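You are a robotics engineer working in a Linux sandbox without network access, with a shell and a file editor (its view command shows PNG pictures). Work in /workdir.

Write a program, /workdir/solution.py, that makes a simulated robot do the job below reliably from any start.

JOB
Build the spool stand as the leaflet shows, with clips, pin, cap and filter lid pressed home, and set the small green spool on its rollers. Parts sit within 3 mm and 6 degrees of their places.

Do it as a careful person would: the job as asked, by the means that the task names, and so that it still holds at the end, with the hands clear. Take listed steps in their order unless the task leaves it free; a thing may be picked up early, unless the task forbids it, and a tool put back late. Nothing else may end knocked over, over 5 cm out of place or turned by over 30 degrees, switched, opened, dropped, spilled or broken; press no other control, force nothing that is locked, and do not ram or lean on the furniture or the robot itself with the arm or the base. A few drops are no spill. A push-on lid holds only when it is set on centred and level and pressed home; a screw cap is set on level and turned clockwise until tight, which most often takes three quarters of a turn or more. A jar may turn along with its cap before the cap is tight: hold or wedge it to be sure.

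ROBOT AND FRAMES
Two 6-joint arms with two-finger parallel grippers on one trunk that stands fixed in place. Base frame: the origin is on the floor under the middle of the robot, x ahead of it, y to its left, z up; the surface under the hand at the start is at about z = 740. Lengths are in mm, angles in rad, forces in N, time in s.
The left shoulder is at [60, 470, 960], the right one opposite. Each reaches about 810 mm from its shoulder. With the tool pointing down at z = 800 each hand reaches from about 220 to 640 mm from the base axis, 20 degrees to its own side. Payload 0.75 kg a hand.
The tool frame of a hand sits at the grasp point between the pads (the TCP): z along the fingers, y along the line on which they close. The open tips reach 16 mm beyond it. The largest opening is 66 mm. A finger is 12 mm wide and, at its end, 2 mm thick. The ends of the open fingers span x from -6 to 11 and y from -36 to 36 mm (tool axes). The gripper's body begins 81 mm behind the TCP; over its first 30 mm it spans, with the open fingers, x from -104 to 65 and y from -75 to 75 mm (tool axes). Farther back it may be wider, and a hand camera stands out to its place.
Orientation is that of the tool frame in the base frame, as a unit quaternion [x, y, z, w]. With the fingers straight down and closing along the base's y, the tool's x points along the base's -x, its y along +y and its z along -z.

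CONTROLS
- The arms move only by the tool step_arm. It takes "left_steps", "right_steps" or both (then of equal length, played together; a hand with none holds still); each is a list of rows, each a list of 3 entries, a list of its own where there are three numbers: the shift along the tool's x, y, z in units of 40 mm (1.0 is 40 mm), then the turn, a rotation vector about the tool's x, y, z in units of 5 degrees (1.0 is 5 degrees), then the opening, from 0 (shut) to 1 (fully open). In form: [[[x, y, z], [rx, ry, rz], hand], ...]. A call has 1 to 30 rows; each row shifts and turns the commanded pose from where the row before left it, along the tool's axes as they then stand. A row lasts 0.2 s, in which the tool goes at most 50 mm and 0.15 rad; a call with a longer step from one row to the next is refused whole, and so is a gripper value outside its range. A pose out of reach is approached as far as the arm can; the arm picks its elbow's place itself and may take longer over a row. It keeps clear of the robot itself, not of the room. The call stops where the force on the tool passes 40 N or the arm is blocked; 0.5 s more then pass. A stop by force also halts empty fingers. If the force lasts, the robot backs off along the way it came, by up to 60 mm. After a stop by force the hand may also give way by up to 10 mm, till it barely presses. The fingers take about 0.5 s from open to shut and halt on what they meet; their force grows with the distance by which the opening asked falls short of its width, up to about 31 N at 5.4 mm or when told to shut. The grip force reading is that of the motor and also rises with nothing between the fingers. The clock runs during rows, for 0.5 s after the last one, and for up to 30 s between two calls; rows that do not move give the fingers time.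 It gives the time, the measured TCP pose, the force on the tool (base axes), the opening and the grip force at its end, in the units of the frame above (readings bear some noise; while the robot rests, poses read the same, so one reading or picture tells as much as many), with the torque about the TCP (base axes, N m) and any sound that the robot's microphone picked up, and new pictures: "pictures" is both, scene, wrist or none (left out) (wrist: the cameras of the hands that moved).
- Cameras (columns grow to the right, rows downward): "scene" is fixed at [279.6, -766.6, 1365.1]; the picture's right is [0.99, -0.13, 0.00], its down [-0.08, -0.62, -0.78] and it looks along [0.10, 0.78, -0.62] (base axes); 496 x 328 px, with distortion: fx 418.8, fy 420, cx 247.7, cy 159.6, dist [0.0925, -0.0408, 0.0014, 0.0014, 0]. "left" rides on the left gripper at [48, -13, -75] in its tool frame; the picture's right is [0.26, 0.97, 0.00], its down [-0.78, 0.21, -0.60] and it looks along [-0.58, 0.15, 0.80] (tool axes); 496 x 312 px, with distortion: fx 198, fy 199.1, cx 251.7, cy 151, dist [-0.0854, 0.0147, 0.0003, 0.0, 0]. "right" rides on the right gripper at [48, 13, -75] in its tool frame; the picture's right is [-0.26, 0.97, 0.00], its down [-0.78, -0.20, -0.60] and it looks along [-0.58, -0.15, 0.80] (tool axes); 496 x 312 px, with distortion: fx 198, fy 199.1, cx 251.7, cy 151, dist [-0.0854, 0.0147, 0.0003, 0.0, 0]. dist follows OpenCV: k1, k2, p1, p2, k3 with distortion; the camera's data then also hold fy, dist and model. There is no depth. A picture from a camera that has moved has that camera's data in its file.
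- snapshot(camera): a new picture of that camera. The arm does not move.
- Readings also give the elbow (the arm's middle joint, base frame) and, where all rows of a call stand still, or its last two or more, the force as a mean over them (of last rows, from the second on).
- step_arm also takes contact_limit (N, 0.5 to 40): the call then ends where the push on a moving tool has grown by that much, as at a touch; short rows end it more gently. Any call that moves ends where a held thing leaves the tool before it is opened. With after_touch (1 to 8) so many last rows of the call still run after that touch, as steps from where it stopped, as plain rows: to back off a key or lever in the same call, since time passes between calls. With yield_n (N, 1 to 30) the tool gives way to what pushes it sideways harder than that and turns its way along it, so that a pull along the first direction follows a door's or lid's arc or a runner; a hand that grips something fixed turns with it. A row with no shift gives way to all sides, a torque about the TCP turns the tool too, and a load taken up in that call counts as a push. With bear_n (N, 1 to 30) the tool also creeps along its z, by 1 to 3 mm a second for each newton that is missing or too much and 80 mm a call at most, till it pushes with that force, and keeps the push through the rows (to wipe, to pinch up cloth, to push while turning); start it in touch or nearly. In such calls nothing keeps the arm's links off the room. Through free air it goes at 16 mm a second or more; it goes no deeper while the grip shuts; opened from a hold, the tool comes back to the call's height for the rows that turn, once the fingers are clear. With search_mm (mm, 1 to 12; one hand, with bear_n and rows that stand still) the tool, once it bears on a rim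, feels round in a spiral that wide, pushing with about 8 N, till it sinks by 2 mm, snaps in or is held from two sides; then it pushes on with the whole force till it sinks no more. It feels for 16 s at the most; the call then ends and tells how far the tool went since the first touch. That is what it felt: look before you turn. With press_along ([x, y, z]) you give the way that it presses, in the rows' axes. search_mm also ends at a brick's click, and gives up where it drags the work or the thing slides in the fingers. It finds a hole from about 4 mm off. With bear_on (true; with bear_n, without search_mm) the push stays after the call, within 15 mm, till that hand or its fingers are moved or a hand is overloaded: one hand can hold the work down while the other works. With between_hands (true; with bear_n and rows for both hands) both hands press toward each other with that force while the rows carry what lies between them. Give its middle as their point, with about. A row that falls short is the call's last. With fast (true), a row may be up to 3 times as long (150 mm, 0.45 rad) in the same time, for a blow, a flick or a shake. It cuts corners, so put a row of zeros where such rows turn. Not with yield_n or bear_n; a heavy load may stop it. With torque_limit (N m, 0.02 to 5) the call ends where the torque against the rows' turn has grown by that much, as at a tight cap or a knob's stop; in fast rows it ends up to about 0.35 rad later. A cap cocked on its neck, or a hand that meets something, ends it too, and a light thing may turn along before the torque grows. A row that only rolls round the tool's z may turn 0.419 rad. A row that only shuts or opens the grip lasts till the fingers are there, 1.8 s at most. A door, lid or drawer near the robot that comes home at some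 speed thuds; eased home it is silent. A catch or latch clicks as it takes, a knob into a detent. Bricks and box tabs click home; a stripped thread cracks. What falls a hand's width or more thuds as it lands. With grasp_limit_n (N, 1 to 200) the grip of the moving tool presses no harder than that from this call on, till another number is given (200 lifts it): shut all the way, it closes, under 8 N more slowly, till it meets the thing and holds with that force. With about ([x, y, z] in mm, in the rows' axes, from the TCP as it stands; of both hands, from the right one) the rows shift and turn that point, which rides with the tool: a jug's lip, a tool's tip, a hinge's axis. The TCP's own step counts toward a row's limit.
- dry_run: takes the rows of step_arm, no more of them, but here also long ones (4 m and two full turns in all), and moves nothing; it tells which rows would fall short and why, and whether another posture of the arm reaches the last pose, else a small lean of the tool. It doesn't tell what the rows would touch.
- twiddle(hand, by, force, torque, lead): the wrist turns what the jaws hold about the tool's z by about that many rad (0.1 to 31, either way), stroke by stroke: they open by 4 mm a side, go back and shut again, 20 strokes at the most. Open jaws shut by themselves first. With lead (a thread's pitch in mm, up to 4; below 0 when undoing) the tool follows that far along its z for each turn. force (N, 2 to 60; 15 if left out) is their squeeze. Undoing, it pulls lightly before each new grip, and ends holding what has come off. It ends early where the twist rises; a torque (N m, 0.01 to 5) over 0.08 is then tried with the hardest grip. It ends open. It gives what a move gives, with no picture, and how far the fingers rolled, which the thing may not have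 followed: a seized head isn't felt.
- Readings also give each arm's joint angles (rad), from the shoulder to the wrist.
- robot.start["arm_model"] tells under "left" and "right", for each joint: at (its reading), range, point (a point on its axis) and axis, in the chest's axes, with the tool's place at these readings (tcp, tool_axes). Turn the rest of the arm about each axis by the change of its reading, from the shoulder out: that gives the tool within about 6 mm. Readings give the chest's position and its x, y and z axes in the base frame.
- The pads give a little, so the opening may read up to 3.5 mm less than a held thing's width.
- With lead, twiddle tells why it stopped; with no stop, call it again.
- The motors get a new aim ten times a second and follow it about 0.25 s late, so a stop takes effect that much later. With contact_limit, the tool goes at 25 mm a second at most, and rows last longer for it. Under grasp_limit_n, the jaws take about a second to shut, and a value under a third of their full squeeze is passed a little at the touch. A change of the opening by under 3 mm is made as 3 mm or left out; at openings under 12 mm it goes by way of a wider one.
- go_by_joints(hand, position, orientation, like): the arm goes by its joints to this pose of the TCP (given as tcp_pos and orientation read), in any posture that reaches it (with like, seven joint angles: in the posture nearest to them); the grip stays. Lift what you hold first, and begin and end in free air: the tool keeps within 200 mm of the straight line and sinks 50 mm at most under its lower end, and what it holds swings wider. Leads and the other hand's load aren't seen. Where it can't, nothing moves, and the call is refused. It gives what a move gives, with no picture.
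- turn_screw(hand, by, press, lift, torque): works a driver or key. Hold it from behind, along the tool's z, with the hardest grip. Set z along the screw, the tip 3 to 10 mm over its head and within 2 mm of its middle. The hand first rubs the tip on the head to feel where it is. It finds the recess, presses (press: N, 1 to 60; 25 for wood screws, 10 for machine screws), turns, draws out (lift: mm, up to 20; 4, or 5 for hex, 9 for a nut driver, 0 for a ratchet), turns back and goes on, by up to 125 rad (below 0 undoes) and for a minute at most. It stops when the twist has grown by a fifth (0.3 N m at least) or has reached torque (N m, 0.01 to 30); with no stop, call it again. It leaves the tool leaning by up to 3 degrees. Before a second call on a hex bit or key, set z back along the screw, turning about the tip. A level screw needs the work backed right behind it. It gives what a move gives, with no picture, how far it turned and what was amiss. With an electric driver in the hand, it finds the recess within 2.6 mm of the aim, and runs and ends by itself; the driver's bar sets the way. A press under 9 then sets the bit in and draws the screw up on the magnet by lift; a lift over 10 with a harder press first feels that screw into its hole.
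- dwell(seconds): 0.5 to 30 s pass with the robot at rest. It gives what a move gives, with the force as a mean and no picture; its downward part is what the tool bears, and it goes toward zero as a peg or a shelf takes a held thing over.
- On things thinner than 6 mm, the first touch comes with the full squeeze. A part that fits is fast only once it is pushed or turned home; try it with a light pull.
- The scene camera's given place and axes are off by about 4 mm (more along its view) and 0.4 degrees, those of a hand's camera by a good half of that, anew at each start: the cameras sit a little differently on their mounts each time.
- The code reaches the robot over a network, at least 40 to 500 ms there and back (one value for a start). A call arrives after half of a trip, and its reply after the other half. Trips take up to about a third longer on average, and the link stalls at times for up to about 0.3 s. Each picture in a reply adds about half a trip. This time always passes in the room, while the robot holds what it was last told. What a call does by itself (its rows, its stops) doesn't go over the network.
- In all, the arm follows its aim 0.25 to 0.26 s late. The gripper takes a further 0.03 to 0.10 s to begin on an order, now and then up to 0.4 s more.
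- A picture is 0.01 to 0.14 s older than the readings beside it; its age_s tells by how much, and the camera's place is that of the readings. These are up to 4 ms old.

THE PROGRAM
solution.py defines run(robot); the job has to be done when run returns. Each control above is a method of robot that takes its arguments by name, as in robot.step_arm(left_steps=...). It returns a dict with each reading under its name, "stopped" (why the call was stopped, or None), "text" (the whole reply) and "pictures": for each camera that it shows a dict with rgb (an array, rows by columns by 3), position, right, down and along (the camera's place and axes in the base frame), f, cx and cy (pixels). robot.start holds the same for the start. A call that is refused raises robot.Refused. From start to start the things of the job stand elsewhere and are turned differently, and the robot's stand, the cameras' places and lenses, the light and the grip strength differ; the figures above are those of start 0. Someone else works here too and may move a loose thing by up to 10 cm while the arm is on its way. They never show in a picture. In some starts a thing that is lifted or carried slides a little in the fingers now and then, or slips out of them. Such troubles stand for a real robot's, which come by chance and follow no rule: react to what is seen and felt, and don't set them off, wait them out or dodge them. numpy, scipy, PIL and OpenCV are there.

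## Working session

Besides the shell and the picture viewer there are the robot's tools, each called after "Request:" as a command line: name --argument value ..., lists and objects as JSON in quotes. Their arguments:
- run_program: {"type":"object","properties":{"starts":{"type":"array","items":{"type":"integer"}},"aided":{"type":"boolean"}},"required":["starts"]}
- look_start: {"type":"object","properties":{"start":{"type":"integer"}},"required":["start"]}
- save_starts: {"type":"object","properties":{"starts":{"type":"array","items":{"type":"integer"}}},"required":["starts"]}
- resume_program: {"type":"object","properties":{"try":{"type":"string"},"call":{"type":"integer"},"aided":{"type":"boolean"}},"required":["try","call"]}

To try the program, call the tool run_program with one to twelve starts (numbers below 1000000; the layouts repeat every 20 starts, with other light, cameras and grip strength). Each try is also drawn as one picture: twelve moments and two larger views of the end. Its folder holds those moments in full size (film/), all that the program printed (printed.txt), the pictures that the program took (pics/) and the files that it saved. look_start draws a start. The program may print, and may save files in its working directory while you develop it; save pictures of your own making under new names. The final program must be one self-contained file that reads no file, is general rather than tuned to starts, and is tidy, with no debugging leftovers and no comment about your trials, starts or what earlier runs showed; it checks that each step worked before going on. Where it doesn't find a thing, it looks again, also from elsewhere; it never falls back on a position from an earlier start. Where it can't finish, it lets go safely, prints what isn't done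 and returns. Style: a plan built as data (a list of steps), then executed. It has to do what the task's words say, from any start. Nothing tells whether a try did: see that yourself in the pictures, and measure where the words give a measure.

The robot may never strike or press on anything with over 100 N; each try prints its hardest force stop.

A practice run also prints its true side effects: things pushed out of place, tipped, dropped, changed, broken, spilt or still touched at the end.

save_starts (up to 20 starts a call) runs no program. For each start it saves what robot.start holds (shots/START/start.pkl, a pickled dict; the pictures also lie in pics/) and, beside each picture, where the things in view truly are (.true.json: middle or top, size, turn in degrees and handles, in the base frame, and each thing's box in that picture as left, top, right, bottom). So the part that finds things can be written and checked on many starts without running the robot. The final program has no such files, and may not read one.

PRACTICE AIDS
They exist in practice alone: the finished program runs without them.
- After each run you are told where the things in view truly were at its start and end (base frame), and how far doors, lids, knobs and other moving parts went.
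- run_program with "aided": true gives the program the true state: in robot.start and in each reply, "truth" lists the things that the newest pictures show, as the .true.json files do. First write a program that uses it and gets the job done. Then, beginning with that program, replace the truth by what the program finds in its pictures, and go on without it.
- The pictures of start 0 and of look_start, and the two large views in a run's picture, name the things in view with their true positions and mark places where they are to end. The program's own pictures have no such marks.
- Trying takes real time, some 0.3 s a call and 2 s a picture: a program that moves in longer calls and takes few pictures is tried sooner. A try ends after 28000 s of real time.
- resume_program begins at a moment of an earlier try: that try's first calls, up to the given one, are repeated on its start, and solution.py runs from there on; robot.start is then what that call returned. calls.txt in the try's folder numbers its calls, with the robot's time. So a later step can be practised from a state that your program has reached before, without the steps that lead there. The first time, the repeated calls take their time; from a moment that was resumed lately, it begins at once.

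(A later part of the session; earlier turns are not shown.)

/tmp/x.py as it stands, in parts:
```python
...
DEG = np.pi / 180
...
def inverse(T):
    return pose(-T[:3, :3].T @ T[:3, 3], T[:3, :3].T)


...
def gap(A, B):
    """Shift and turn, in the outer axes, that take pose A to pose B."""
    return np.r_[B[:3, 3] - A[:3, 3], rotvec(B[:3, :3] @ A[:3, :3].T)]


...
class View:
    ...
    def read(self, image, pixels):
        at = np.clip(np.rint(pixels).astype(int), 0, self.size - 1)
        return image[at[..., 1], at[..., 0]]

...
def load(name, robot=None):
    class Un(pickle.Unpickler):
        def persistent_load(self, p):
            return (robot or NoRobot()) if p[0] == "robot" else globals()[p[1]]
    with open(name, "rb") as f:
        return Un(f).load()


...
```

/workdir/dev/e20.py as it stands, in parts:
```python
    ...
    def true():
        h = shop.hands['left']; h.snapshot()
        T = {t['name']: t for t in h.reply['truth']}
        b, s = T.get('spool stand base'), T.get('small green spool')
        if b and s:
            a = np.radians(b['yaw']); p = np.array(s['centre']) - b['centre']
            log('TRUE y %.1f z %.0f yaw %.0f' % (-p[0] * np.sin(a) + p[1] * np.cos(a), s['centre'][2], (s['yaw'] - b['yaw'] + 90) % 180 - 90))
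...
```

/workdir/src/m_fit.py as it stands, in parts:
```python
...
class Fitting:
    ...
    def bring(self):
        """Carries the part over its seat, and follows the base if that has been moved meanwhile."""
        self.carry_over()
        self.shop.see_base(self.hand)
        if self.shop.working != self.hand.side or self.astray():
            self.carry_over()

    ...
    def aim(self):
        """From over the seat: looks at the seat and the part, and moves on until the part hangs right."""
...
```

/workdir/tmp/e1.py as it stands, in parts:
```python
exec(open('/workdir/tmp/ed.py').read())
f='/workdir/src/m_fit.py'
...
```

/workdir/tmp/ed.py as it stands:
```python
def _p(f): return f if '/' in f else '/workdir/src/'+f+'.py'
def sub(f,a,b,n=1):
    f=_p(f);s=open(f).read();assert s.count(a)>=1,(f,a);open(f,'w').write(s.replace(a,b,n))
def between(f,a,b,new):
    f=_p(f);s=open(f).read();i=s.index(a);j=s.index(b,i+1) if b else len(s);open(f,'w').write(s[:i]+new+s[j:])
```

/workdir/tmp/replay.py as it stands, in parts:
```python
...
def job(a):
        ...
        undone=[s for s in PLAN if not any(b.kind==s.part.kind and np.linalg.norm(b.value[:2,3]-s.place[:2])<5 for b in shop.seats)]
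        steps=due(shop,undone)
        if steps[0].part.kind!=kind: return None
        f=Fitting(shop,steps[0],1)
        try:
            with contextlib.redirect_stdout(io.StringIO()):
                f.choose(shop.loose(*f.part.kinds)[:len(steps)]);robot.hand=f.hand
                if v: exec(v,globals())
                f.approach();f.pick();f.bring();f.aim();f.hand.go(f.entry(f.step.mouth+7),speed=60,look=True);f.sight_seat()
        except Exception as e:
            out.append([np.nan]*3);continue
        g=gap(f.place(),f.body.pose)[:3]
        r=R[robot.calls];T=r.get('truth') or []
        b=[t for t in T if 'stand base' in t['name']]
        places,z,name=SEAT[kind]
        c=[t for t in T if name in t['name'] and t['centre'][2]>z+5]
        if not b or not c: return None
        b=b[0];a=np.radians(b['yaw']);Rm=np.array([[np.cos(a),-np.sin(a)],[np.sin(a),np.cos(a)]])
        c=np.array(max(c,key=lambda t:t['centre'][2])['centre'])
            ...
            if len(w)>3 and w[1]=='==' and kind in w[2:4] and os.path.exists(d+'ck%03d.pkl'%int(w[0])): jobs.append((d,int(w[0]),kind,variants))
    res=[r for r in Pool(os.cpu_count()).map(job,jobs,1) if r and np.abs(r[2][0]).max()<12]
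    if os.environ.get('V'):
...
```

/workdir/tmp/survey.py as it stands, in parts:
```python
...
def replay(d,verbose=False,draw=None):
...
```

```bash
cd /workdir && awk '$1>=202 && $1<=226' runs/059_start460/printed.txt | cut -c1-130; for d in runs/059_*; do awk '/== wad/{p=1} /== lid/{p=0} p&&/ left /' $d/printed.txt; done; echo; awk '$1>=159 && $1<=196' runs/059_start466/printed.txt | cut -c1-130; python3 - <<'EOF'
import pickle,numpy as np
R=pickle.load(open('runs/059_start466/replies.pkl','rb'))
for c,name,k,r in R[1:]:
    if 158<=c<=190 and r.get('pictures'):
        T=r.get('truth') or []
        b=[t for t in T if 'stand base' in t['name']]
        if not b: continue
        b=b[0];a=np.radians(b['yaw']);Rm=np.array([[np.cos(a),np.sin(a)],[-np.sin(a),np.cos(a)]])
        out=[]
        for t in T:
            if any(n in t['name'] for n in('clip','cheek','roller')) and t['centre'][2]>758:
                p=Rm@(np.array(t['centre'][:2])-b['centre'][:2])
                if p[1]<10: out.append('%s %.1f %.1f %.0f y%.0f t%s'%(t['name'].split()[1][:2],*p,t['centre'][2],(t['yaw']-b['yaw']+90)%180-90,t['tilt']))
        print(c,b['centre'][:2],b['yaw'],' | '.join(out))
EOF
```

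```text
202 left True 0.97 [-0.1 -0.3 1.0 | 0.3 0.5 0.6] 
202 == wad in the pot right price 70 lean 10/10
203 hover True 0.91 [-0.1 0.0 -0.0 | 0.0 -0.1 -0.1]
204 around True 0.88 [-1.4 1.4 -1.5 | 0.2 -0.0 3.2]
208 shut 18.9 25.9 True 0.67 [-0.7 -0.2 -0.7 | 1.5 -0.5 0.7]
210 seat 1.00 [-0.8 -1.4 56.2 | 0.2 0.3 -0.4]
210 load 0.81 [-0.4 1.0 1.0 | -4.0 -2.5 -7.0]
211 seat 1.00 [-0.3 0.2 28.0 | -0.3 -0.0 0.2]
212 try 20.5 [0.4 1.1 19.4 | -0.1 -0.2 0.1] [1.2 0.5 3.9] 
213 try 15.2 [0.5 1.3 11.5 | -0.2 -0.1 0.0] [-0.2  0.5  3.4] 
214 try 8.5 [1.2 2.0 6.7 | -0.1 -0.2 -0.0] [-0.4  0.   2.9] 
217 left True 0.86 [-0.2 -0.2 3.9 | 2.5 -0.4 0.6] 
218 == wad in the pot right price 81 lean 12/10
219 hover True 0.95 [-2.7 3.2 -1.2 | 5.6 5.1 0.1]
220 around True 0.87 [-0.6 1.9 -5.9 | -1.1 0.4 1.8]
222 shut 28.5 26.2 True 0.71 [-1.3 1.9 -1.1 | -1.9 -1.5 1.3]
225 forget wad [469.6 -26.5 755.4]
217 left True 0.86 [-0.2 -0.2 3.9 | 2.5 -0.4 0.6] 
215 left True 0.90 [-0.1 -0.1 -2.1 | 1.6 0.2 -0.2] 
226 left True 0.89 [-0.2 -0.2 -2.5 | 2.2 -1.8 0.0] 
192 left True 1.00 [-0.1 -0.1 -3.3 | -1.0 -1.1 -2.2] 
220 left True 0.87 [0.1 0.2 -2.3 | -1.4 0.5 -0.1] 
189 left True 1.00 [0.1 -0.2 -3.0 | 1.1 1.6 0.6] 
189 left True 1.00 [-0.2 -0.1 -2.7 | -1.1 -1.2 -0.0] 
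228 left True 0.96 [-0.0 -0.2 -2.9 | 1.9 -0.3 -0.0] 
202 left True 0.86 [0.1 0.0 -2.0 | -1.2 -0.1 0.2] 
195 left True 0.91 [-0.2 -0.2 -1.7 | 2.2 -2.0 -6.9] 
217 left True 0.73 [0.2 -0.0 -2.4 | -0.3 0.3 -0.1] 

159 left True 0.92 [-1.4 -0.0 0.4 | -0.2 0.4 0.4] snapped
159 == clip over an axle right price 21 lean 0/0
160 found clip [ 405.4 -180.3  744. ] 0.96 0.94
160 hover True 0.91 [0.0 -0.2 -0.1 | -0.0 -0.0 0.5]
161 around True 0.68 [0.9 2.4 0.6 | 0.2 -0.3 0.6]
164 shut 12.8 33.3 True 0.81 [0.2 0.4 -0.3 | -0.7 -0.7 0.6]
166 seat 1.00 0.82 [1.9 -5.2 43.8 | -0.3 0.3 -0.0]
166 load 0.69 [2.4 -0.4 -0.1 | 1.4 6.9 0.2]
167 seat 1.00 0.90 [0.1 1.4 15.7 | -0.1 0.5 -0.4]
168 try 8.5 [-0.2 1.7 5.7 | 0.0 -0.3 0.1] [1.8 1.4 4.1] 
169 try 5.5 [0.5 2.7 3.5 | 0.2 -0.5 0.2] [0.3 2.2 7.8] 
170 press 8 [-0.1 1.0 3.2 | 0.1 0.1 0.0] [0.6 2.  7.8] 
171 press 14 [0.1 1.8 2.7 | 0.2 -0.0 -0.1] [-3.3 -8.2 19.2] 
172 press 20 [-0.0 1.8 2.7 | 0.2 -0.0 -0.1] [ 2.4  4.7 20.1] 
173 press 26 [0.2 1.6 2.5 | 0.7 0.4 -0.4] [ 4.1  8.3 25.8] 
174 ease [0.0 1.7 6.8 | 0.5 0.5 -0.3] [ 2.8  3.3 -6.4] 
175 seat 0.00 0.00 [-1.1 -0.7 43.4 | -0.3 0.0 -0.1]
175 load 0.79 [2.8 -0.5 -0.4 | 1.8 8.1 0.5]
176 seat 0.00 0.56 [-0.2 0.9 18.5 | 0.2 -0.1 -0.4]
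177 try 8.5 [1.7 5.5 17.3 | 1.4 -0.7 -0.0] [-1.9 -4.2 11.3] 
178 ease [1.5 5.4 21.2 | 1.1 -0.6 0.1] [ 0.7 -0.4 -7.5] 
179 seat 0.00 0.00 [-0.9 2.7 44.3 | 0.2 0.0 -0.1]
179 load 0.81 [2.9 -0.5 -0.5 | 1.9 8.4 0.9]
180 seat 0.80 0.00 [-0.1 0.6 17.7 | 0.2 -0.2 0.1]
181 try 8.5 [-1.9 1.1 6.1 | 0.2 -0.3 0.2] [1.1 0.9 2.6] 
182 try 5.5 [-1.0 4.0 3.6 | 0.5 -0.1 0.3] [ -6.1 -11.5   0.6] 
183 press 8 [-2.4 -2.7 -2.1 | -0.5 0.4 -0.3] [ 3.6  8.  -0.6] 
184 press 14 [-4.3 -4.2 -14.5 | -1.3 1.1 -0.2] [ -7.4 -13.5   7.5] 
185 ease [-6.1 -3.5 -5.8 | -1.3 1.1 -0.3] [-0.3  0.3 -5.8] 
186 seat 0.87 0.00 [-0.2 1.9 45.7 | 0.1 -0.3 0.1]
186 load 0.69 [2.9 -0.5 -0.4 | 2.0 8.6 1.0]
187 seat 0.00 0.00 [1.4 -1.5 20.2 | -0.1 0.0 -0.1]
188 try 8.5 [1.7 -1.0 6.0 | -0.3 0.1 -0.1] [0.5 1.1 5. ] 
189 try 5.5 [1.5 -2.0 1.4 | -0.3 0.1 -0.0] [ 0.  -0.9  3.2] 
190 press 8 [-3.7 -2.3 -10.2 | -0.6 0.8 -0.1] [3.  2.8 2.3] 
191 ease [-2.9 -2.1 -4.8 | -0.3 0.7 0.1] [ 1.5  4.2 -5.4] 
192 seat 0.89 0.00 [0.8 0.2 44.0 | 0.1 -0.0 0.1]
192 load 0.72 [3.0 -0.5 -0.5 | 2.0 8.8 1.0]
193 seat 0.00 0.00 [0.7 -0.4 19.1 | -0.0 0.2 0.4]
194 try 8.5 [-0.7 0.8 7.8 | 0.2 -0.1 0.0] [1.1 1.6 3. ] 
195 try 5.5 [1.2 0.9 3.0 | 0.4 -0.2 -0.1] [-0.5  1.8  2.5] 
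196 press 8 [-3.7 -1.2 -6.3 | -0.4 1.0 -0.2] [-1.7 -5.   1.8] 
159 [415.0, -6.0] -20.0 ch -47.5 -33.2 772 y0 t0 | ro -85.4 0.8 780 y-1 t90 | ro -9.5 -0.3 780 y-1 t90 | cl -10.2 -33.5 798 y0 t0
160 [415.0, -6.0] -20.0 ch -47.5 -33.2 772 y0 t0 | ro -85.4 0.8 780 y-1 t90 | ro -9.5 -0.3 780 y-1 t90 | cl -10.2 -33.5 798 y0 t0
161 [415.0, -6.0] -20.0 ch -47.5 -33.2 772 y0 t0 | ro -85.4 0.8 780 y-1 t90 | ro -9.5 -0.3 780 y-1 t90 | cl -10.2 -33.5 798 y0 t0
164 [415.0, -6.0] -20.0 ch -47.5 -33.2 772 y0 t0 | ro -85.4 0.8 780 y-1 t90 | ro -9.5 -0.3 780 y-1 t90 | cl -10.2 -33.5 798 y0 t0
166 [415.0, -6.0] -20.0 ch -47.5 -33.2 772 y0 t0 | ro -85.4 0.8 780 y-1 t90 | ro -9.5 -0.3 780 y-1 t90 | cl -10.2 -33.5 798 y0 t0 | cl -83.1 -37.7 843 y-2 t0
167 [415.0, -6.0] -20.0 ch -47.5 -33.2 772 y0 t0 | ro -85.4 0.8 780 y-1 t90 | ro -9.5 -0.3 780 y-1 t90 | cl -10.2 -33.5 798 y0 t0 | cl -86.1 -32.4 815 y-2 t6
175 [415.0, -6.0] -20.0 ch -47.7 -35.5 812 y-1 t2 | ro -85.4 0.8 801 y6 t57 | ro -8.9 1.0 800 y6 t122 | cl -9.7 -37.6 838 y-1 t2 | cl -86.4 -34.6 842 y-1 t7
176 [415.0, -6.0] -20.0 ch -47.4 -36.4 787 y-1 t1 | ro -85.4 0.8 788 y2 t79 | ro -8.5 0.1 788 y2 t102 | cl -9.7 -37.6 813 y-1 t1 | cl -86.4 -34.6 817 y-1 t8
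179 [415.0, -6.0] -20.0 ch -45.5 -47.4 773 y2 t40 | ro -84.5 1.2 777 y-1 t96 | ro -8.2 -0.9 777 y0 t84 | cl -10.6 -29.4 796 y2 t40 | cl -87.0 -32.7 843 y-1 t8
180 [415.0, -6.0] -20.0 ch -37.4 -66.8 762 y8 t40 | ro -84.2 0.2 777 y0 t96 | ro -8.2 -0.9 777 y0 t84 | cl -2.0 -44.3 781 y8 t40 | cl -86.7 -33.7 816 y0 t8
186 [415.0, -6.0] -20.0 ch -37.4 -66.8 761 y8 t40 | ro -84.2 0.2 777 y1 t96 | ro -8.2 -0.9 777 y0 t84 | cl -2.0 -44.3 781 y8 t40 | cl -87.0 -32.7 844 y0 t8
187 [415.0, -6.0] -20.0 ch -37.4 -66.8 761 y8 t40 | ro -84.2 0.2 777 y1 t96 | ro -8.2 -0.9 777 y0 t84 | cl -2.0 -44.3 781 y8 t40 | cl -84.1 -34.9 819 y0 t8
```

```bash
cd /workdir && cat > tmp/slips.py <<'EOF'
import pickle,numpy as np,glob,re,sys
NAME={'clip':'clip','pot':'filter pot','lid':'lid','pin':'pulley pin','pulley':'guide pulley','cap':'cap','wad':'wad','cheek':'cheek'}
st={}
for d in sorted(d for p in sys.argv[1].split(',') for d in glob.glob(f'runs/{p}*/')):
    R={c:r for c,_,_,r in pickle.load(open(d+'replies.pkl','rb'))[1:]}
    kind=None;prev=0;pend=None
    def tilt(c):
        T=[t for t in R[c].get('truth') or [] if NAME[kind] in t['name']]
        return max(T,key=lambda t:t['centre'][2])['tilt'] if T else -1
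    for l in open(d+'printed.txt'):
        w=l.split()
        if len(w)<3: continue
        if w[1]=='==': kind=w[3] if w[2]=='filter' else w[2];prev=0;pend=None;n=0
        if kind not in NAME: continue
        if w[1]=='load':
            v=[float(x) for x in re.findall(r'-?[\d.]+',l.split('[')[1])];n+=1
            pend=(int(w[0]),w[2],v,tilt(int(w[0])),prev,n);prev=v[4]
        elif w[1]=='seat' and pend and int(w[0])>pend[0]:
            t=tilt(int(w[0]))
            if kind!='cheek' and pend[5]==1: st.setdefault(kind,[]).append((float(pend[1]),t))
            if (abs(pend[2][4]-pend[4])>3.5 or (t>3 and pend[5]==1 and kind!='cheek')) and not('466' in d and pend[0]>170): print(d[5:-1],pend[0],kind,'agree',pend[1],'est',pend[2],'true tilt then',pend[3],'next',t)
            pend=None
for k,v in st.items(): v=np.array(v);print(k,len(v),'agree %.2f min %.2f'%(v[:,0].mean(),v[:,0].min()),'tilt',np.bincount(v[:,1].clip(0).astype(int)))
EOF
python3 tmp/slips.py 058,059; python3 tmp/sum.py 059 | grep -v ' ease ' | tr -d '\n' | grep -oE '[0-9]+:clip\([^)]*\)[^:#!]*' | sed -E 's/.*\)//; s/ +[0-9]+$//; s/ //g' | awk '{n=gsub(/\./,"."); c[n]++} END{for(k in c) print k" tries:",c[k]}'
```

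```text
058_start401 72 cheek agree 0.93 est [-0.3, 1.0, -0.5, -1.0, -3.7, -0.4] true tilt then 4 next 6
058_start401 317 clip agree 0.86 est [3.9, -0.2, -0.3, 1.4, 6.0, -0.3] true tilt then 3 next 5
058_start402 72 cheek agree 0.90 est [-3.3, 1.2, -0.7, -1.1, -4.4, -0.4] true tilt then 5 next 3
058_start405 51 cheek agree 0.94 est [-3.7, 0.4, -0.7, -0.1, -4.6, -0.0] true tilt then 4 next 5
059_start460 210 wad agree 0.81 est [-0.4, 1.0, 1.0, -4.0, -2.5, -7.0] true tilt then 5 next 4
059_start461 152 clip agree 0.80 est [2.1, -0.3, 1.1, 1.6, 3.8, -0.9] true tilt then 2 next 3
059_start461 288 cap agree 0.86 est [-0.5, -0.3, 0.2, -0.3, 5.7, 5.3] true tilt then 1 next 6
059_start462 206 wad agree 0.78 est [-1.0, -1.0, 6.9, -0.1, 5.1, -5.3] true tilt then 2 next 3
059_start463 101 clip agree 0.85 est [2.1, 0.2, 0.9, 0.5, 4.8, 0.6] true tilt then 1 next 3
059_start464 213 wad agree 0.75 est [-3.9, -0.7, 8.2, 0.6, 3.6, -0.5] true tilt then 1 next 3
059_start464 281 cap agree 0.87 est [1.1, -0.5, 2.4, 0.5, 6.2, -2.1] true tilt then 1 next 5
059_start465 136 clip agree 0.83 est [2.3, 0.3, 0.2, 0.3, 3.9, 0.0] true tilt then 3 next 3
059_start465 231 pin agree 1.00 est [2.5, -0.2, -2.2, 0.4, 5.4, -0.2] true tilt then 9 next 3
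059_start465 269 cap agree 0.91 est [0.2, -0.4, -0.6, 1.9, 5.4, -2.6] true tilt then 1 next 6
059_start466 128 clip agree 0.96 est [0.4, 0.0, 1.1, 0.8, 4.5, 1.2] true tilt then 2 next 4
059_start466 166 clip agree 0.69 est [2.4, -0.4, -0.1, 1.4, 6.9, 0.2] true tilt then 0 next 6
059_start467 61 cheek agree 0.92 est [-3.1, 0.9, 1.8, -0.9, -5.0, 0.2] true tilt then 4 next 5
059_start468 155 clip agree 0.90 est [2.8, 0.1, -1.1, 1.2, 4.0, 0.2] true tilt then 1 next 4
059_start468 221 wad agree 0.75 est [-1.1, -0.7, 6.1, -0.8, 3.6, -3.6] true tilt then 2 next 3
059_start468 297 cap agree 0.84 est [-0.8, -0.5, -1.3, 1.3, 6.6, 11.0] true tilt then 3 next 6
059_start470 46 cheek agree 0.95 est [-2.0, 0.8, -0.9, -0.8, -3.5, 0.0] true tilt then 5 next 4
059_start470 68 cheek agree 0.95 est [-2.4, 0.9, -0.6, -0.8, -4.2, -0.2] true tilt then 4 next 6
059_start470 257 cap agree 0.92 est [-1.2, -0.4, 3.6, -1.0, 4.4, 8.4] true tilt then 1 next 4
059_start471 209 wad agree 0.71 est [-5.0, 1.0, 4.0, -0.8, 0.3, 1.6] true tilt then 6 next 5
059_start471 281 cap agree 0.79 est [1.1, -0.2, 0.0, -0.8, 5.2, -6.0] true tilt then 1 next 5
clip 73 agree 0.78 min 0.58 tilt [ 9 35 15 10  2  1  1]
pot 11 agree 0.84 min 0.80 tilt [0 9 2]
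wad 11 agree 0.75 min 0.65 tilt [0 3 1 5 1 1]
lid 10 agree 0.82 min 0.74 tilt [0 5 2 3]
pin 10 agree 0.93 min 0.77 tilt [0 7 3]
pulley 10 agree 0.87 min 0.82 tilt [4 6]
cap 10 agree 0.83 min 0.74 tilt [0 1 4 0 1 2 2]
0 tries: 2
1 tries: 19
2 tries: 5
4 tries: 7
5 tries: 1
```

```bash
cd /workdir && sed -n '/^class Edges/,$p' src/e_view.py | head -120; python3 - <<'EOF'
import cv2,numpy as np,glob
fs=['059_start460/v0210_wad_load','059_start460/v0217_wad_left','059_start462/v0206_wad_load','059_start461/v0288_cap_load','059_start466/v0166_clip_load','059_start468/v0155_clip_load']
ims=[]
for f in fs:
    g=glob.glob(f'/workdir/runs/{f}.jpg')[0];im=cv2.imread(g)
    y=390 if 'left' in f else 310
    ims.append(cv2.resize(im[y:y+160,410:610],None,fx=2.6,fy=2.6,interpolation=cv2.INTER_CUBIC))
cv2.imwrite('/workdir/tmp/o.png',np.vstack([np.hstack(ims[:3]),np.hstack(ims[3:])]))
EOF
```

```text
class Edges:
    """Model points that should lie on edges in a picture, and how those edges should look."""
    points: np.ndarray
    normals: np.ndarray
    outward: np.ndarray
    filters: np.ndarray = None
    signed: np.ndarray = None
    found: np.ndarray = None
    strength: np.ndarray = None

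    def search(self, view, T, reach):
        """Looks up to reach pixels to either side of each model point for its edge in the picture."""
        pixels = view.project(carry(T, self.points))
        steps = np.arange(-reach - 1.5, reach + 1.6, 0.5)
        lines = pixels[:, None] + steps[:, None] * self.normals[:, None]
        aside = self.normals[:, None, ::-1] * (1, -1)
        colours = sum(view.sample(lines + k * aside) for k in (-1, 0, 1)) / 3
        profile = (colours * self.filters[:, None]).sum(-1)
        slope = (profile[:, 4:] - profile[:, :-4]) + (profile[:, 3:-1] - profile[:, 1:-3])
        slope = np.where(self.signed[:, None], slope, np.abs(slope)) * view.shows(lines[:, 2:-2])
        steps, middle = steps[3:-3], slope[:, 1:-1]
        grain = 0.004 + 0.05 * np.linalg.norm(colours[:, 3:-3], axis=-1)
        clear = np.clip(middle / grain - 1, 0, None) * (middle >= slope[:, :-2]) * (middle > slope[:, 2:])
        best = (np.sqrt(clear) * np.exp(-0.5 * (steps / (0.9 * reach)) ** 2)).argmax(1)
        rows = np.arange(len(best))
        low, top, high = slope[rows, best], slope[rows, best + 1], slope[rows, best + 2]
        offset = steps[best] + 0.25 * (high - low) / np.maximum(2 * top - low - high, 1e-6)
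        self.strength = np.minimum(clear[rows, best] / 2.5, 1)
        self.found = pixels + np.clip(offset, -reach - 1, reach + 1)[:, None] * self.normals

    def misses(self, view, T):
        """How far each found edge lies from its model point (pixels), and the slope of that by a twist of T."""
        seen = carry(T, self.points)
        pixels = view.project(seen)
        slopes = np.stack([((view.project(seen + 0.01 * a) - pixels) * self.normals).sum(1) * 100
                           for a in (X, Y, Z)], 1)
        return ((self.found - pixels) * self.normals).sum(1), np.c_[slopes, np.cross(seen, slopes)]

    def agreement(self, view, T):
        """The share of the model's edges that the picture bears out."""
        return np.mean((np.abs(self.misses(view, T)[0]) < 1.0) & (self.strength > 0.1))


def visible_edges(view, placed, index, spacing=2.5):
    """The edges of placed[index] that the camera sees, given everything else that is placed."""
    shape, T = placed[index]
    step = max(0.7, spacing * np.linalg.norm(carry(T, shape.middle)) / view.focal[0])
    outlines = [solid.outline(inverse(T)[:3, 3], step) for solid in shape.solids if solid.edges != "none"]
    points, tangents = (np.vstack(part) for part in zip(*outlines))
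    seen = carry(T, points)
    pixels = view.project(seen)
    way = view.project(seen + 0.1 * tangents @ T[:3, :3].T) - pixels
    normals = unit(way[:, ::-1] * (1, -1))
    keep = (seen[:, 2] > 10) & (np.linalg.norm(way, axis=1) * seen[:, 2] > 0.03 * view.focal[0])
    keep &= view.shows(pixels + 2 * normals) & view.shows(pixels - 2 * normals)
    points, pixels, normals, reach = points[keep], pixels[keep], normals[keep], np.linalg.norm(seen[keep], axis=1)
    probes = pixels + np.array([-0.1, 0.1, -1.6, 1.6])[:, None, None] * normals
    depth, facing, owner, colour = (found.reshape((4, len(points)) + found.shape[1:])
                                    for found in cast(placed, view.rays(probes.reshape(-1, 2))))
    slack = 1.0 + 0.012 * reach
    own = (owner[:2] == index) & (np.abs(depth[:2] - reach) < slack)
    keep = own.any(0) & (depth[:2].min(0) > reach - slack) & (colour[:2] == colour[2:]).all(0)
    backdrop = view.read(view.labels, pixels + np.array([-5, 5])[:, None, None] * normals) == COLOUR["wood"]
    colour = np.where((owner[:2] < 0) & (backdrop | (shape.colour == "white")), COLOUR["wood"], colour[:2])
    before, after = PALETTE[colour] ** GAMMA
    contrast, brighter = unit(after) - unit(before), (after - before).sum(1)
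    tinted = np.linalg.norm(contrast, axis=1) > 0.2
    crease = (facing[0] * facing[1]).sum(1) < 0.6
    keep &= (colour[0] != colour[1]) | ((crease | ~own.all(0)) & (colour[0] != COLOUR["black"]))
    keep &= tinted | (((facing[:2] * facing[2:]).sum(-1) > 0.5) | (owner[:2] != index)).all(0)
    on_black = (colour == COLOUR["black"]).any(0)
    tinted &= ~on_black
    if shape.colour == "steel":
        keep &= ~((colour == COLOUR["black"]) & (owner[:2] != index)).any(0)
    sign = np.where(on_black | (np.abs(brighter) > 1.0), np.sign(brighter), 0)
    if shape.colour == "white":
        own &= facing[:2] @ T[:3, 2] > 0.9
        keep &= own.any(0) & ((owner == index) | (owner < 0)).all(0)
        sign = np.where(own[1], 1, -1)
    filters = np.where(tinted[:, None], unit(contrast), unit(before + after) * np.where(sign < 0, -1, 1)[:, None])
    if shape.colour == "steel":
        on_white = (colour == COLOUR["white"]).any(0)
        filters[on_white], sign[on_white] = 0.5 * filters[on_white], 0
    outward = own[0].astype(float) - own[1]
    return Edges(*(part[keep] for part in (points, normals, outward, filters, tinted | (sign != 0))))


@dataclass
class Patch:
    """How well a shape covers its likeness in a picture once shifted, and how far its edges may then still be off."""
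    overlap: float = 0.0
    area: float = 0.0
    share: float = 0.0
    pixel: np.ndarray = None
    point: np.ndarray = None
    reach: float = 4.0

    def __bool__(self):
        return self.pixel is not None


def match_outline(view, placed, index, radius):
    """Slides the edges of placed[index] by up to radius pixels onto edges in the picture."""
    edges = visible_edges(view, placed, index, 1.5)
    if len(edges.points) < 12:
        return Patch()
    pixels, steps = view.project(carry(placed[index][1], edges.points)), np.arange(-int(radius), int(radius) + 1)
    shifts = np.stack(np.meshgrid(steps, steps), -1).reshape(-1, 2)
    before, after = (view.sample(pixels + shifts[:, None] + k * edges.normals) for k in both(0.7))
    slope = ((after - before) * edges.filters).sum(-1) / (0.004 + 0.025 * np.linalg.norm(before + after, axis=-1))
    worth = (np.tanh(np.where(edges.signed, slope, np.abs(slope)) / 4) * view.shows(pixels + shifts[:, None])).mean(1)
    best = (worth - 0.08 * (shifts ** 2).sum(1) / radius ** 2).argmax()
    middle = edges.points.mean(0)
    return Patch(worth[best], np.prod(np.ptp(pixels, axis=0)), 1.0,
                 view.project(carry(placed[index][1], middle)) + shifts[best], middle, 2.5)


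def match_patch(view, placed, index, radius):
    """Slides the silhouette of placed[index] by up to radius pixels onto the pixels of the colour that it shows."""
    shape, T = placed[index]
```

View /workdir/tmp/o.png

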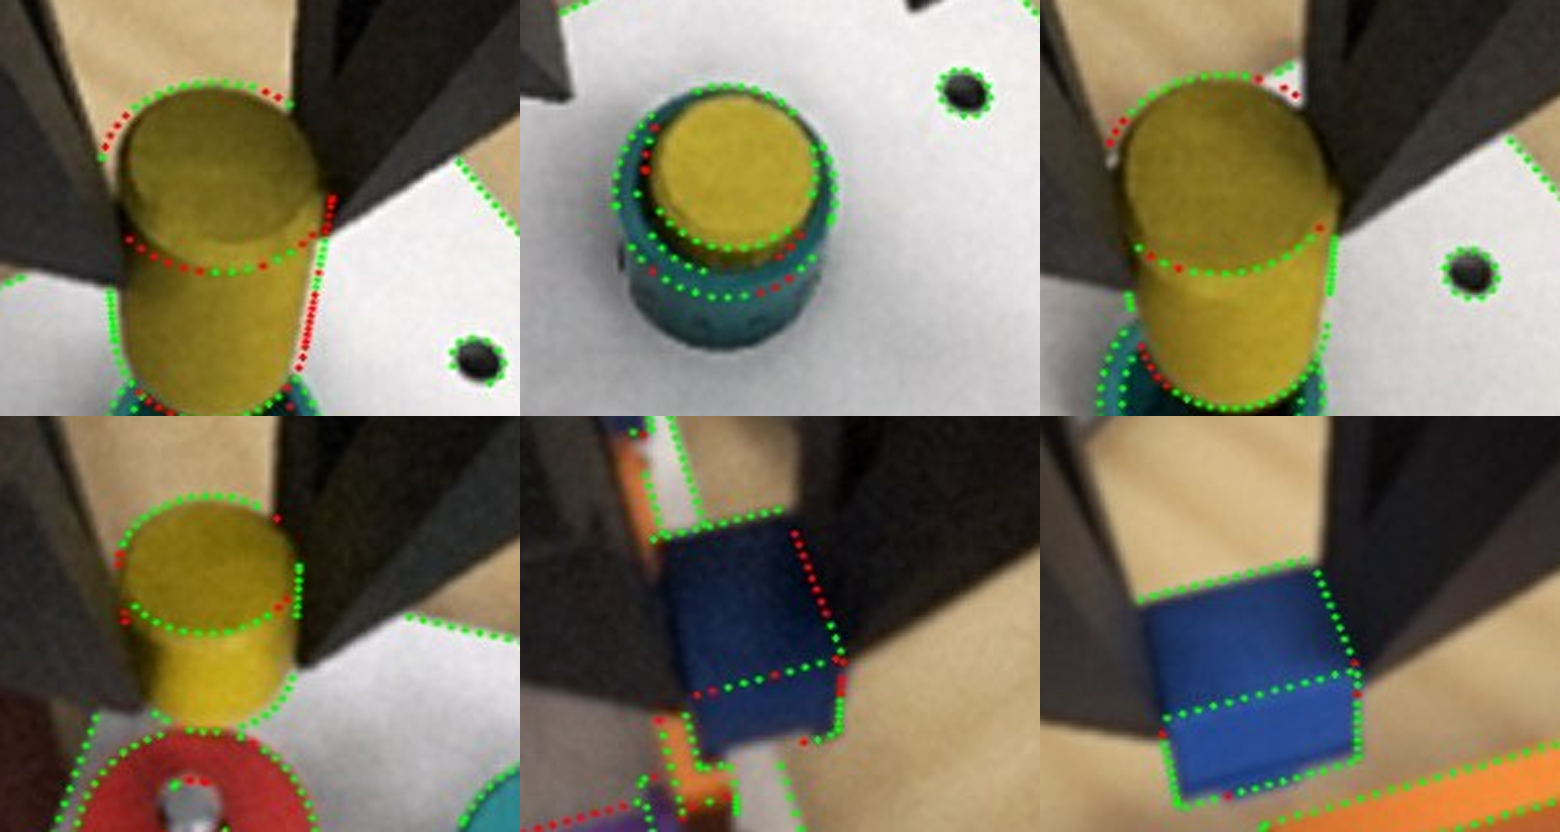

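```bash
cd /workdir && python3 - <<'EOF'
import json,glob
f=sorted(glob.glob('shots/*/pics/*right.true.json')+glob.glob('shots/*/*right*.true.json'))[0]
d=json.load(open(f))
for t in (d if isinstance(d,list) else d.get('things',d)): print(t['name'],t['size'],end='; ')
exec(open('/workdir/tmp/ed.py').read())
sub('/workdir/tmp/replay.py',"out.append([np.nan]*3)","out.append([np.nan]*6)")
sub('/workdir/tmp/replay.py',"f.bring();f.aim();","f.bring();f.aim();w=shop.sight.worth;sl=gap(inverse(f.hold),f.body.value)/DEG;")
sub('/workdir/tmp/replay.py',"e[2]])","e[2],sl[3],sl[4],10*w])")
sub('/workdir/tmp/replay.py',"np.abs(r[2][0]).max()<12","np.abs(r[2][0][:3]).max()<12")
sub('/workdir/tmp/replay.py',"    res=[","    jobs=jobs[::int(os.environ.get('S',1))]\n    res=[")
sub('/workdir/tmp/replay.py',"v[:90])","v[-80:])")
EOF
echo; w() { echo "SHAPES['wad']=Shape('yellow',[$1])"; }
time python3 tmp/replay.py 059 wad "$(w 'post(21,(0,29.3))')" "$(w 'post(21,(0,28.3)),post(18,(28.3,30),edges="top")')" "$(w 'post(21.6,(0,28)),post(18,(28,30),edges="top")')" "$(w 'post(20.4,(0,28.5)),post(18,(28.5,30),edges="top")')"
w() { echo "SHAPES['cap']=Shape('yellow',[$1])"; }
python3 tmp/replay.py 059 cap "$(w 'post(15.6,(0,14.7))')" "$(w 'post(15.8,(0.3,14.5))')" "$(w 'post(15.6,(0.5,14.3))')" "$(w 'post(16,(0,14)),post(14.4,(14,15),edges="top")')"
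```

```text
spool stand base [245.0, 100.0, 20.0]; side cheek [99.0, 8.0, 52.0]; spool roller [28.0, 28.0, 80.0]; side cheek [99.0, 8.0, 52.0]; spool roller [28.0, 28.0, 80.0]; filter pot [30.0, 30.0, 34.0]; filter wad [22.0, 22.0, 30.0]; guide pulley [32.0, 32.0, 14.0]; small green spool [140.0, 45.0, 140.0]; axle clip [18.0, 14.0, 24.0]; axle clip [18.0, 14.0, 24.0]; axle clip [18.0, 14.0, 24.0]; axle clip [18.0, 14.0, 24.0]; filter lid [36.0, 36.0, 16.0]; pulley pin [8.0, 8.0, 40.0]; pin cap [16.0, 16.0, 15.0]; 
9 0 mean [-1.9  0.3  3.6 -0.5  0.5  7.6] sd [1.4 0.5 2.  1.3 2.7 0.2] max [4.7 1.  7.5 4.  5.1 8.1] 
9 4 mean [-0.5 -0.1  0.8 -0.1  1.5  8. ] sd [0.9 0.6 1.3 1.3 3.1 0.4] max [1.7 0.8 2.6 2.5 4.7 8.6] SHAPES['wad']=Shape('yellow',[post(21,(0,29.3))])
9 4 mean [ 0.   0.  -1.1  0.7  0.9  7.2] sd [1.1 0.4 1.4 0.6 1.9 0.7] max [1.8 0.6 2.7 1.9 4.6 8.5] SHAPES['wad']=Shape('yellow',[post(21,(0,28.3)),post(18,(28.3,30),edges="top")])
9 1 mean [-0.6 -0.  -0.1  0.4 -0.2  7.1] sd [1.  0.4 0.7 0.8 0.8 0.7] max [2.3 0.6 1.4 1.4 1.3 8.4] SHAPES['wad']=Shape('yellow',[post(21.6,(0,28)),post(18,(28,30),edges="top")])
9 8 mean [0.5 0.1 0.1 0.9 3.9 8.4] sd [0. 0. 0. 0. 0. 0.] max [0.5 0.1 0.1 0.9 3.9 8.4] APES['wad']=Shape('yellow',[post(20.4,(0,28.5)),post(18,(28.5,30),edges="top")])
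10 0 mean [-1.1  0.1  1.5  0.9  2.1  8.2] sd [1.1 0.5 1.  0.8 3.6 0.6] max [3.  0.9 3.2 2.  6.9 9.1] 
10 4 mean [ 0.1  0.2 -0.3  0.9  0.2  8.2] sd [0.6 0.5 0.8 1.1 2.6 0.5] max [1.  1.  1.7 2.2 4.9 9. ] SHAPES['cap']=Shape('yellow',[post(15.6,(0,14.7))])
10 3 mean [-0.4 -0.1  0.1  0.7  0.2  8.1] sd [0.8 0.6 0.6 0.8 2.3 0.5] max [1.5 1.  1.3 1.6 5.5 9. ] SHAPES['cap']=Shape('yellow',[post(15.8,(0.3,14.5))])
10 3 mean [-0.1 -0.  -0.3  0.7  1.6  8.1] sd [0.8 0.6 0.3 0.9 2.5 0.3] max [1.4 1.  0.7 1.9 5.6 8.6] SHAPES['cap']=Shape('yellow',[post(15.6,(0.5,14.3))])
10 2 mean [-0.4 -0.  -0.3  0.4 -0.1  8.1] sd [0.8 0.6 0.5 0.4 1.  0.3] max [1.7 1.  1.5 0.9 1.6 8.5] SHAPES['cap']=Shape('yellow',[post(16,(0,14)),post(14.4,(14,15),edges="top")])
real	1m45.350s
user	3m19.284s
sys	0m1.551s
```

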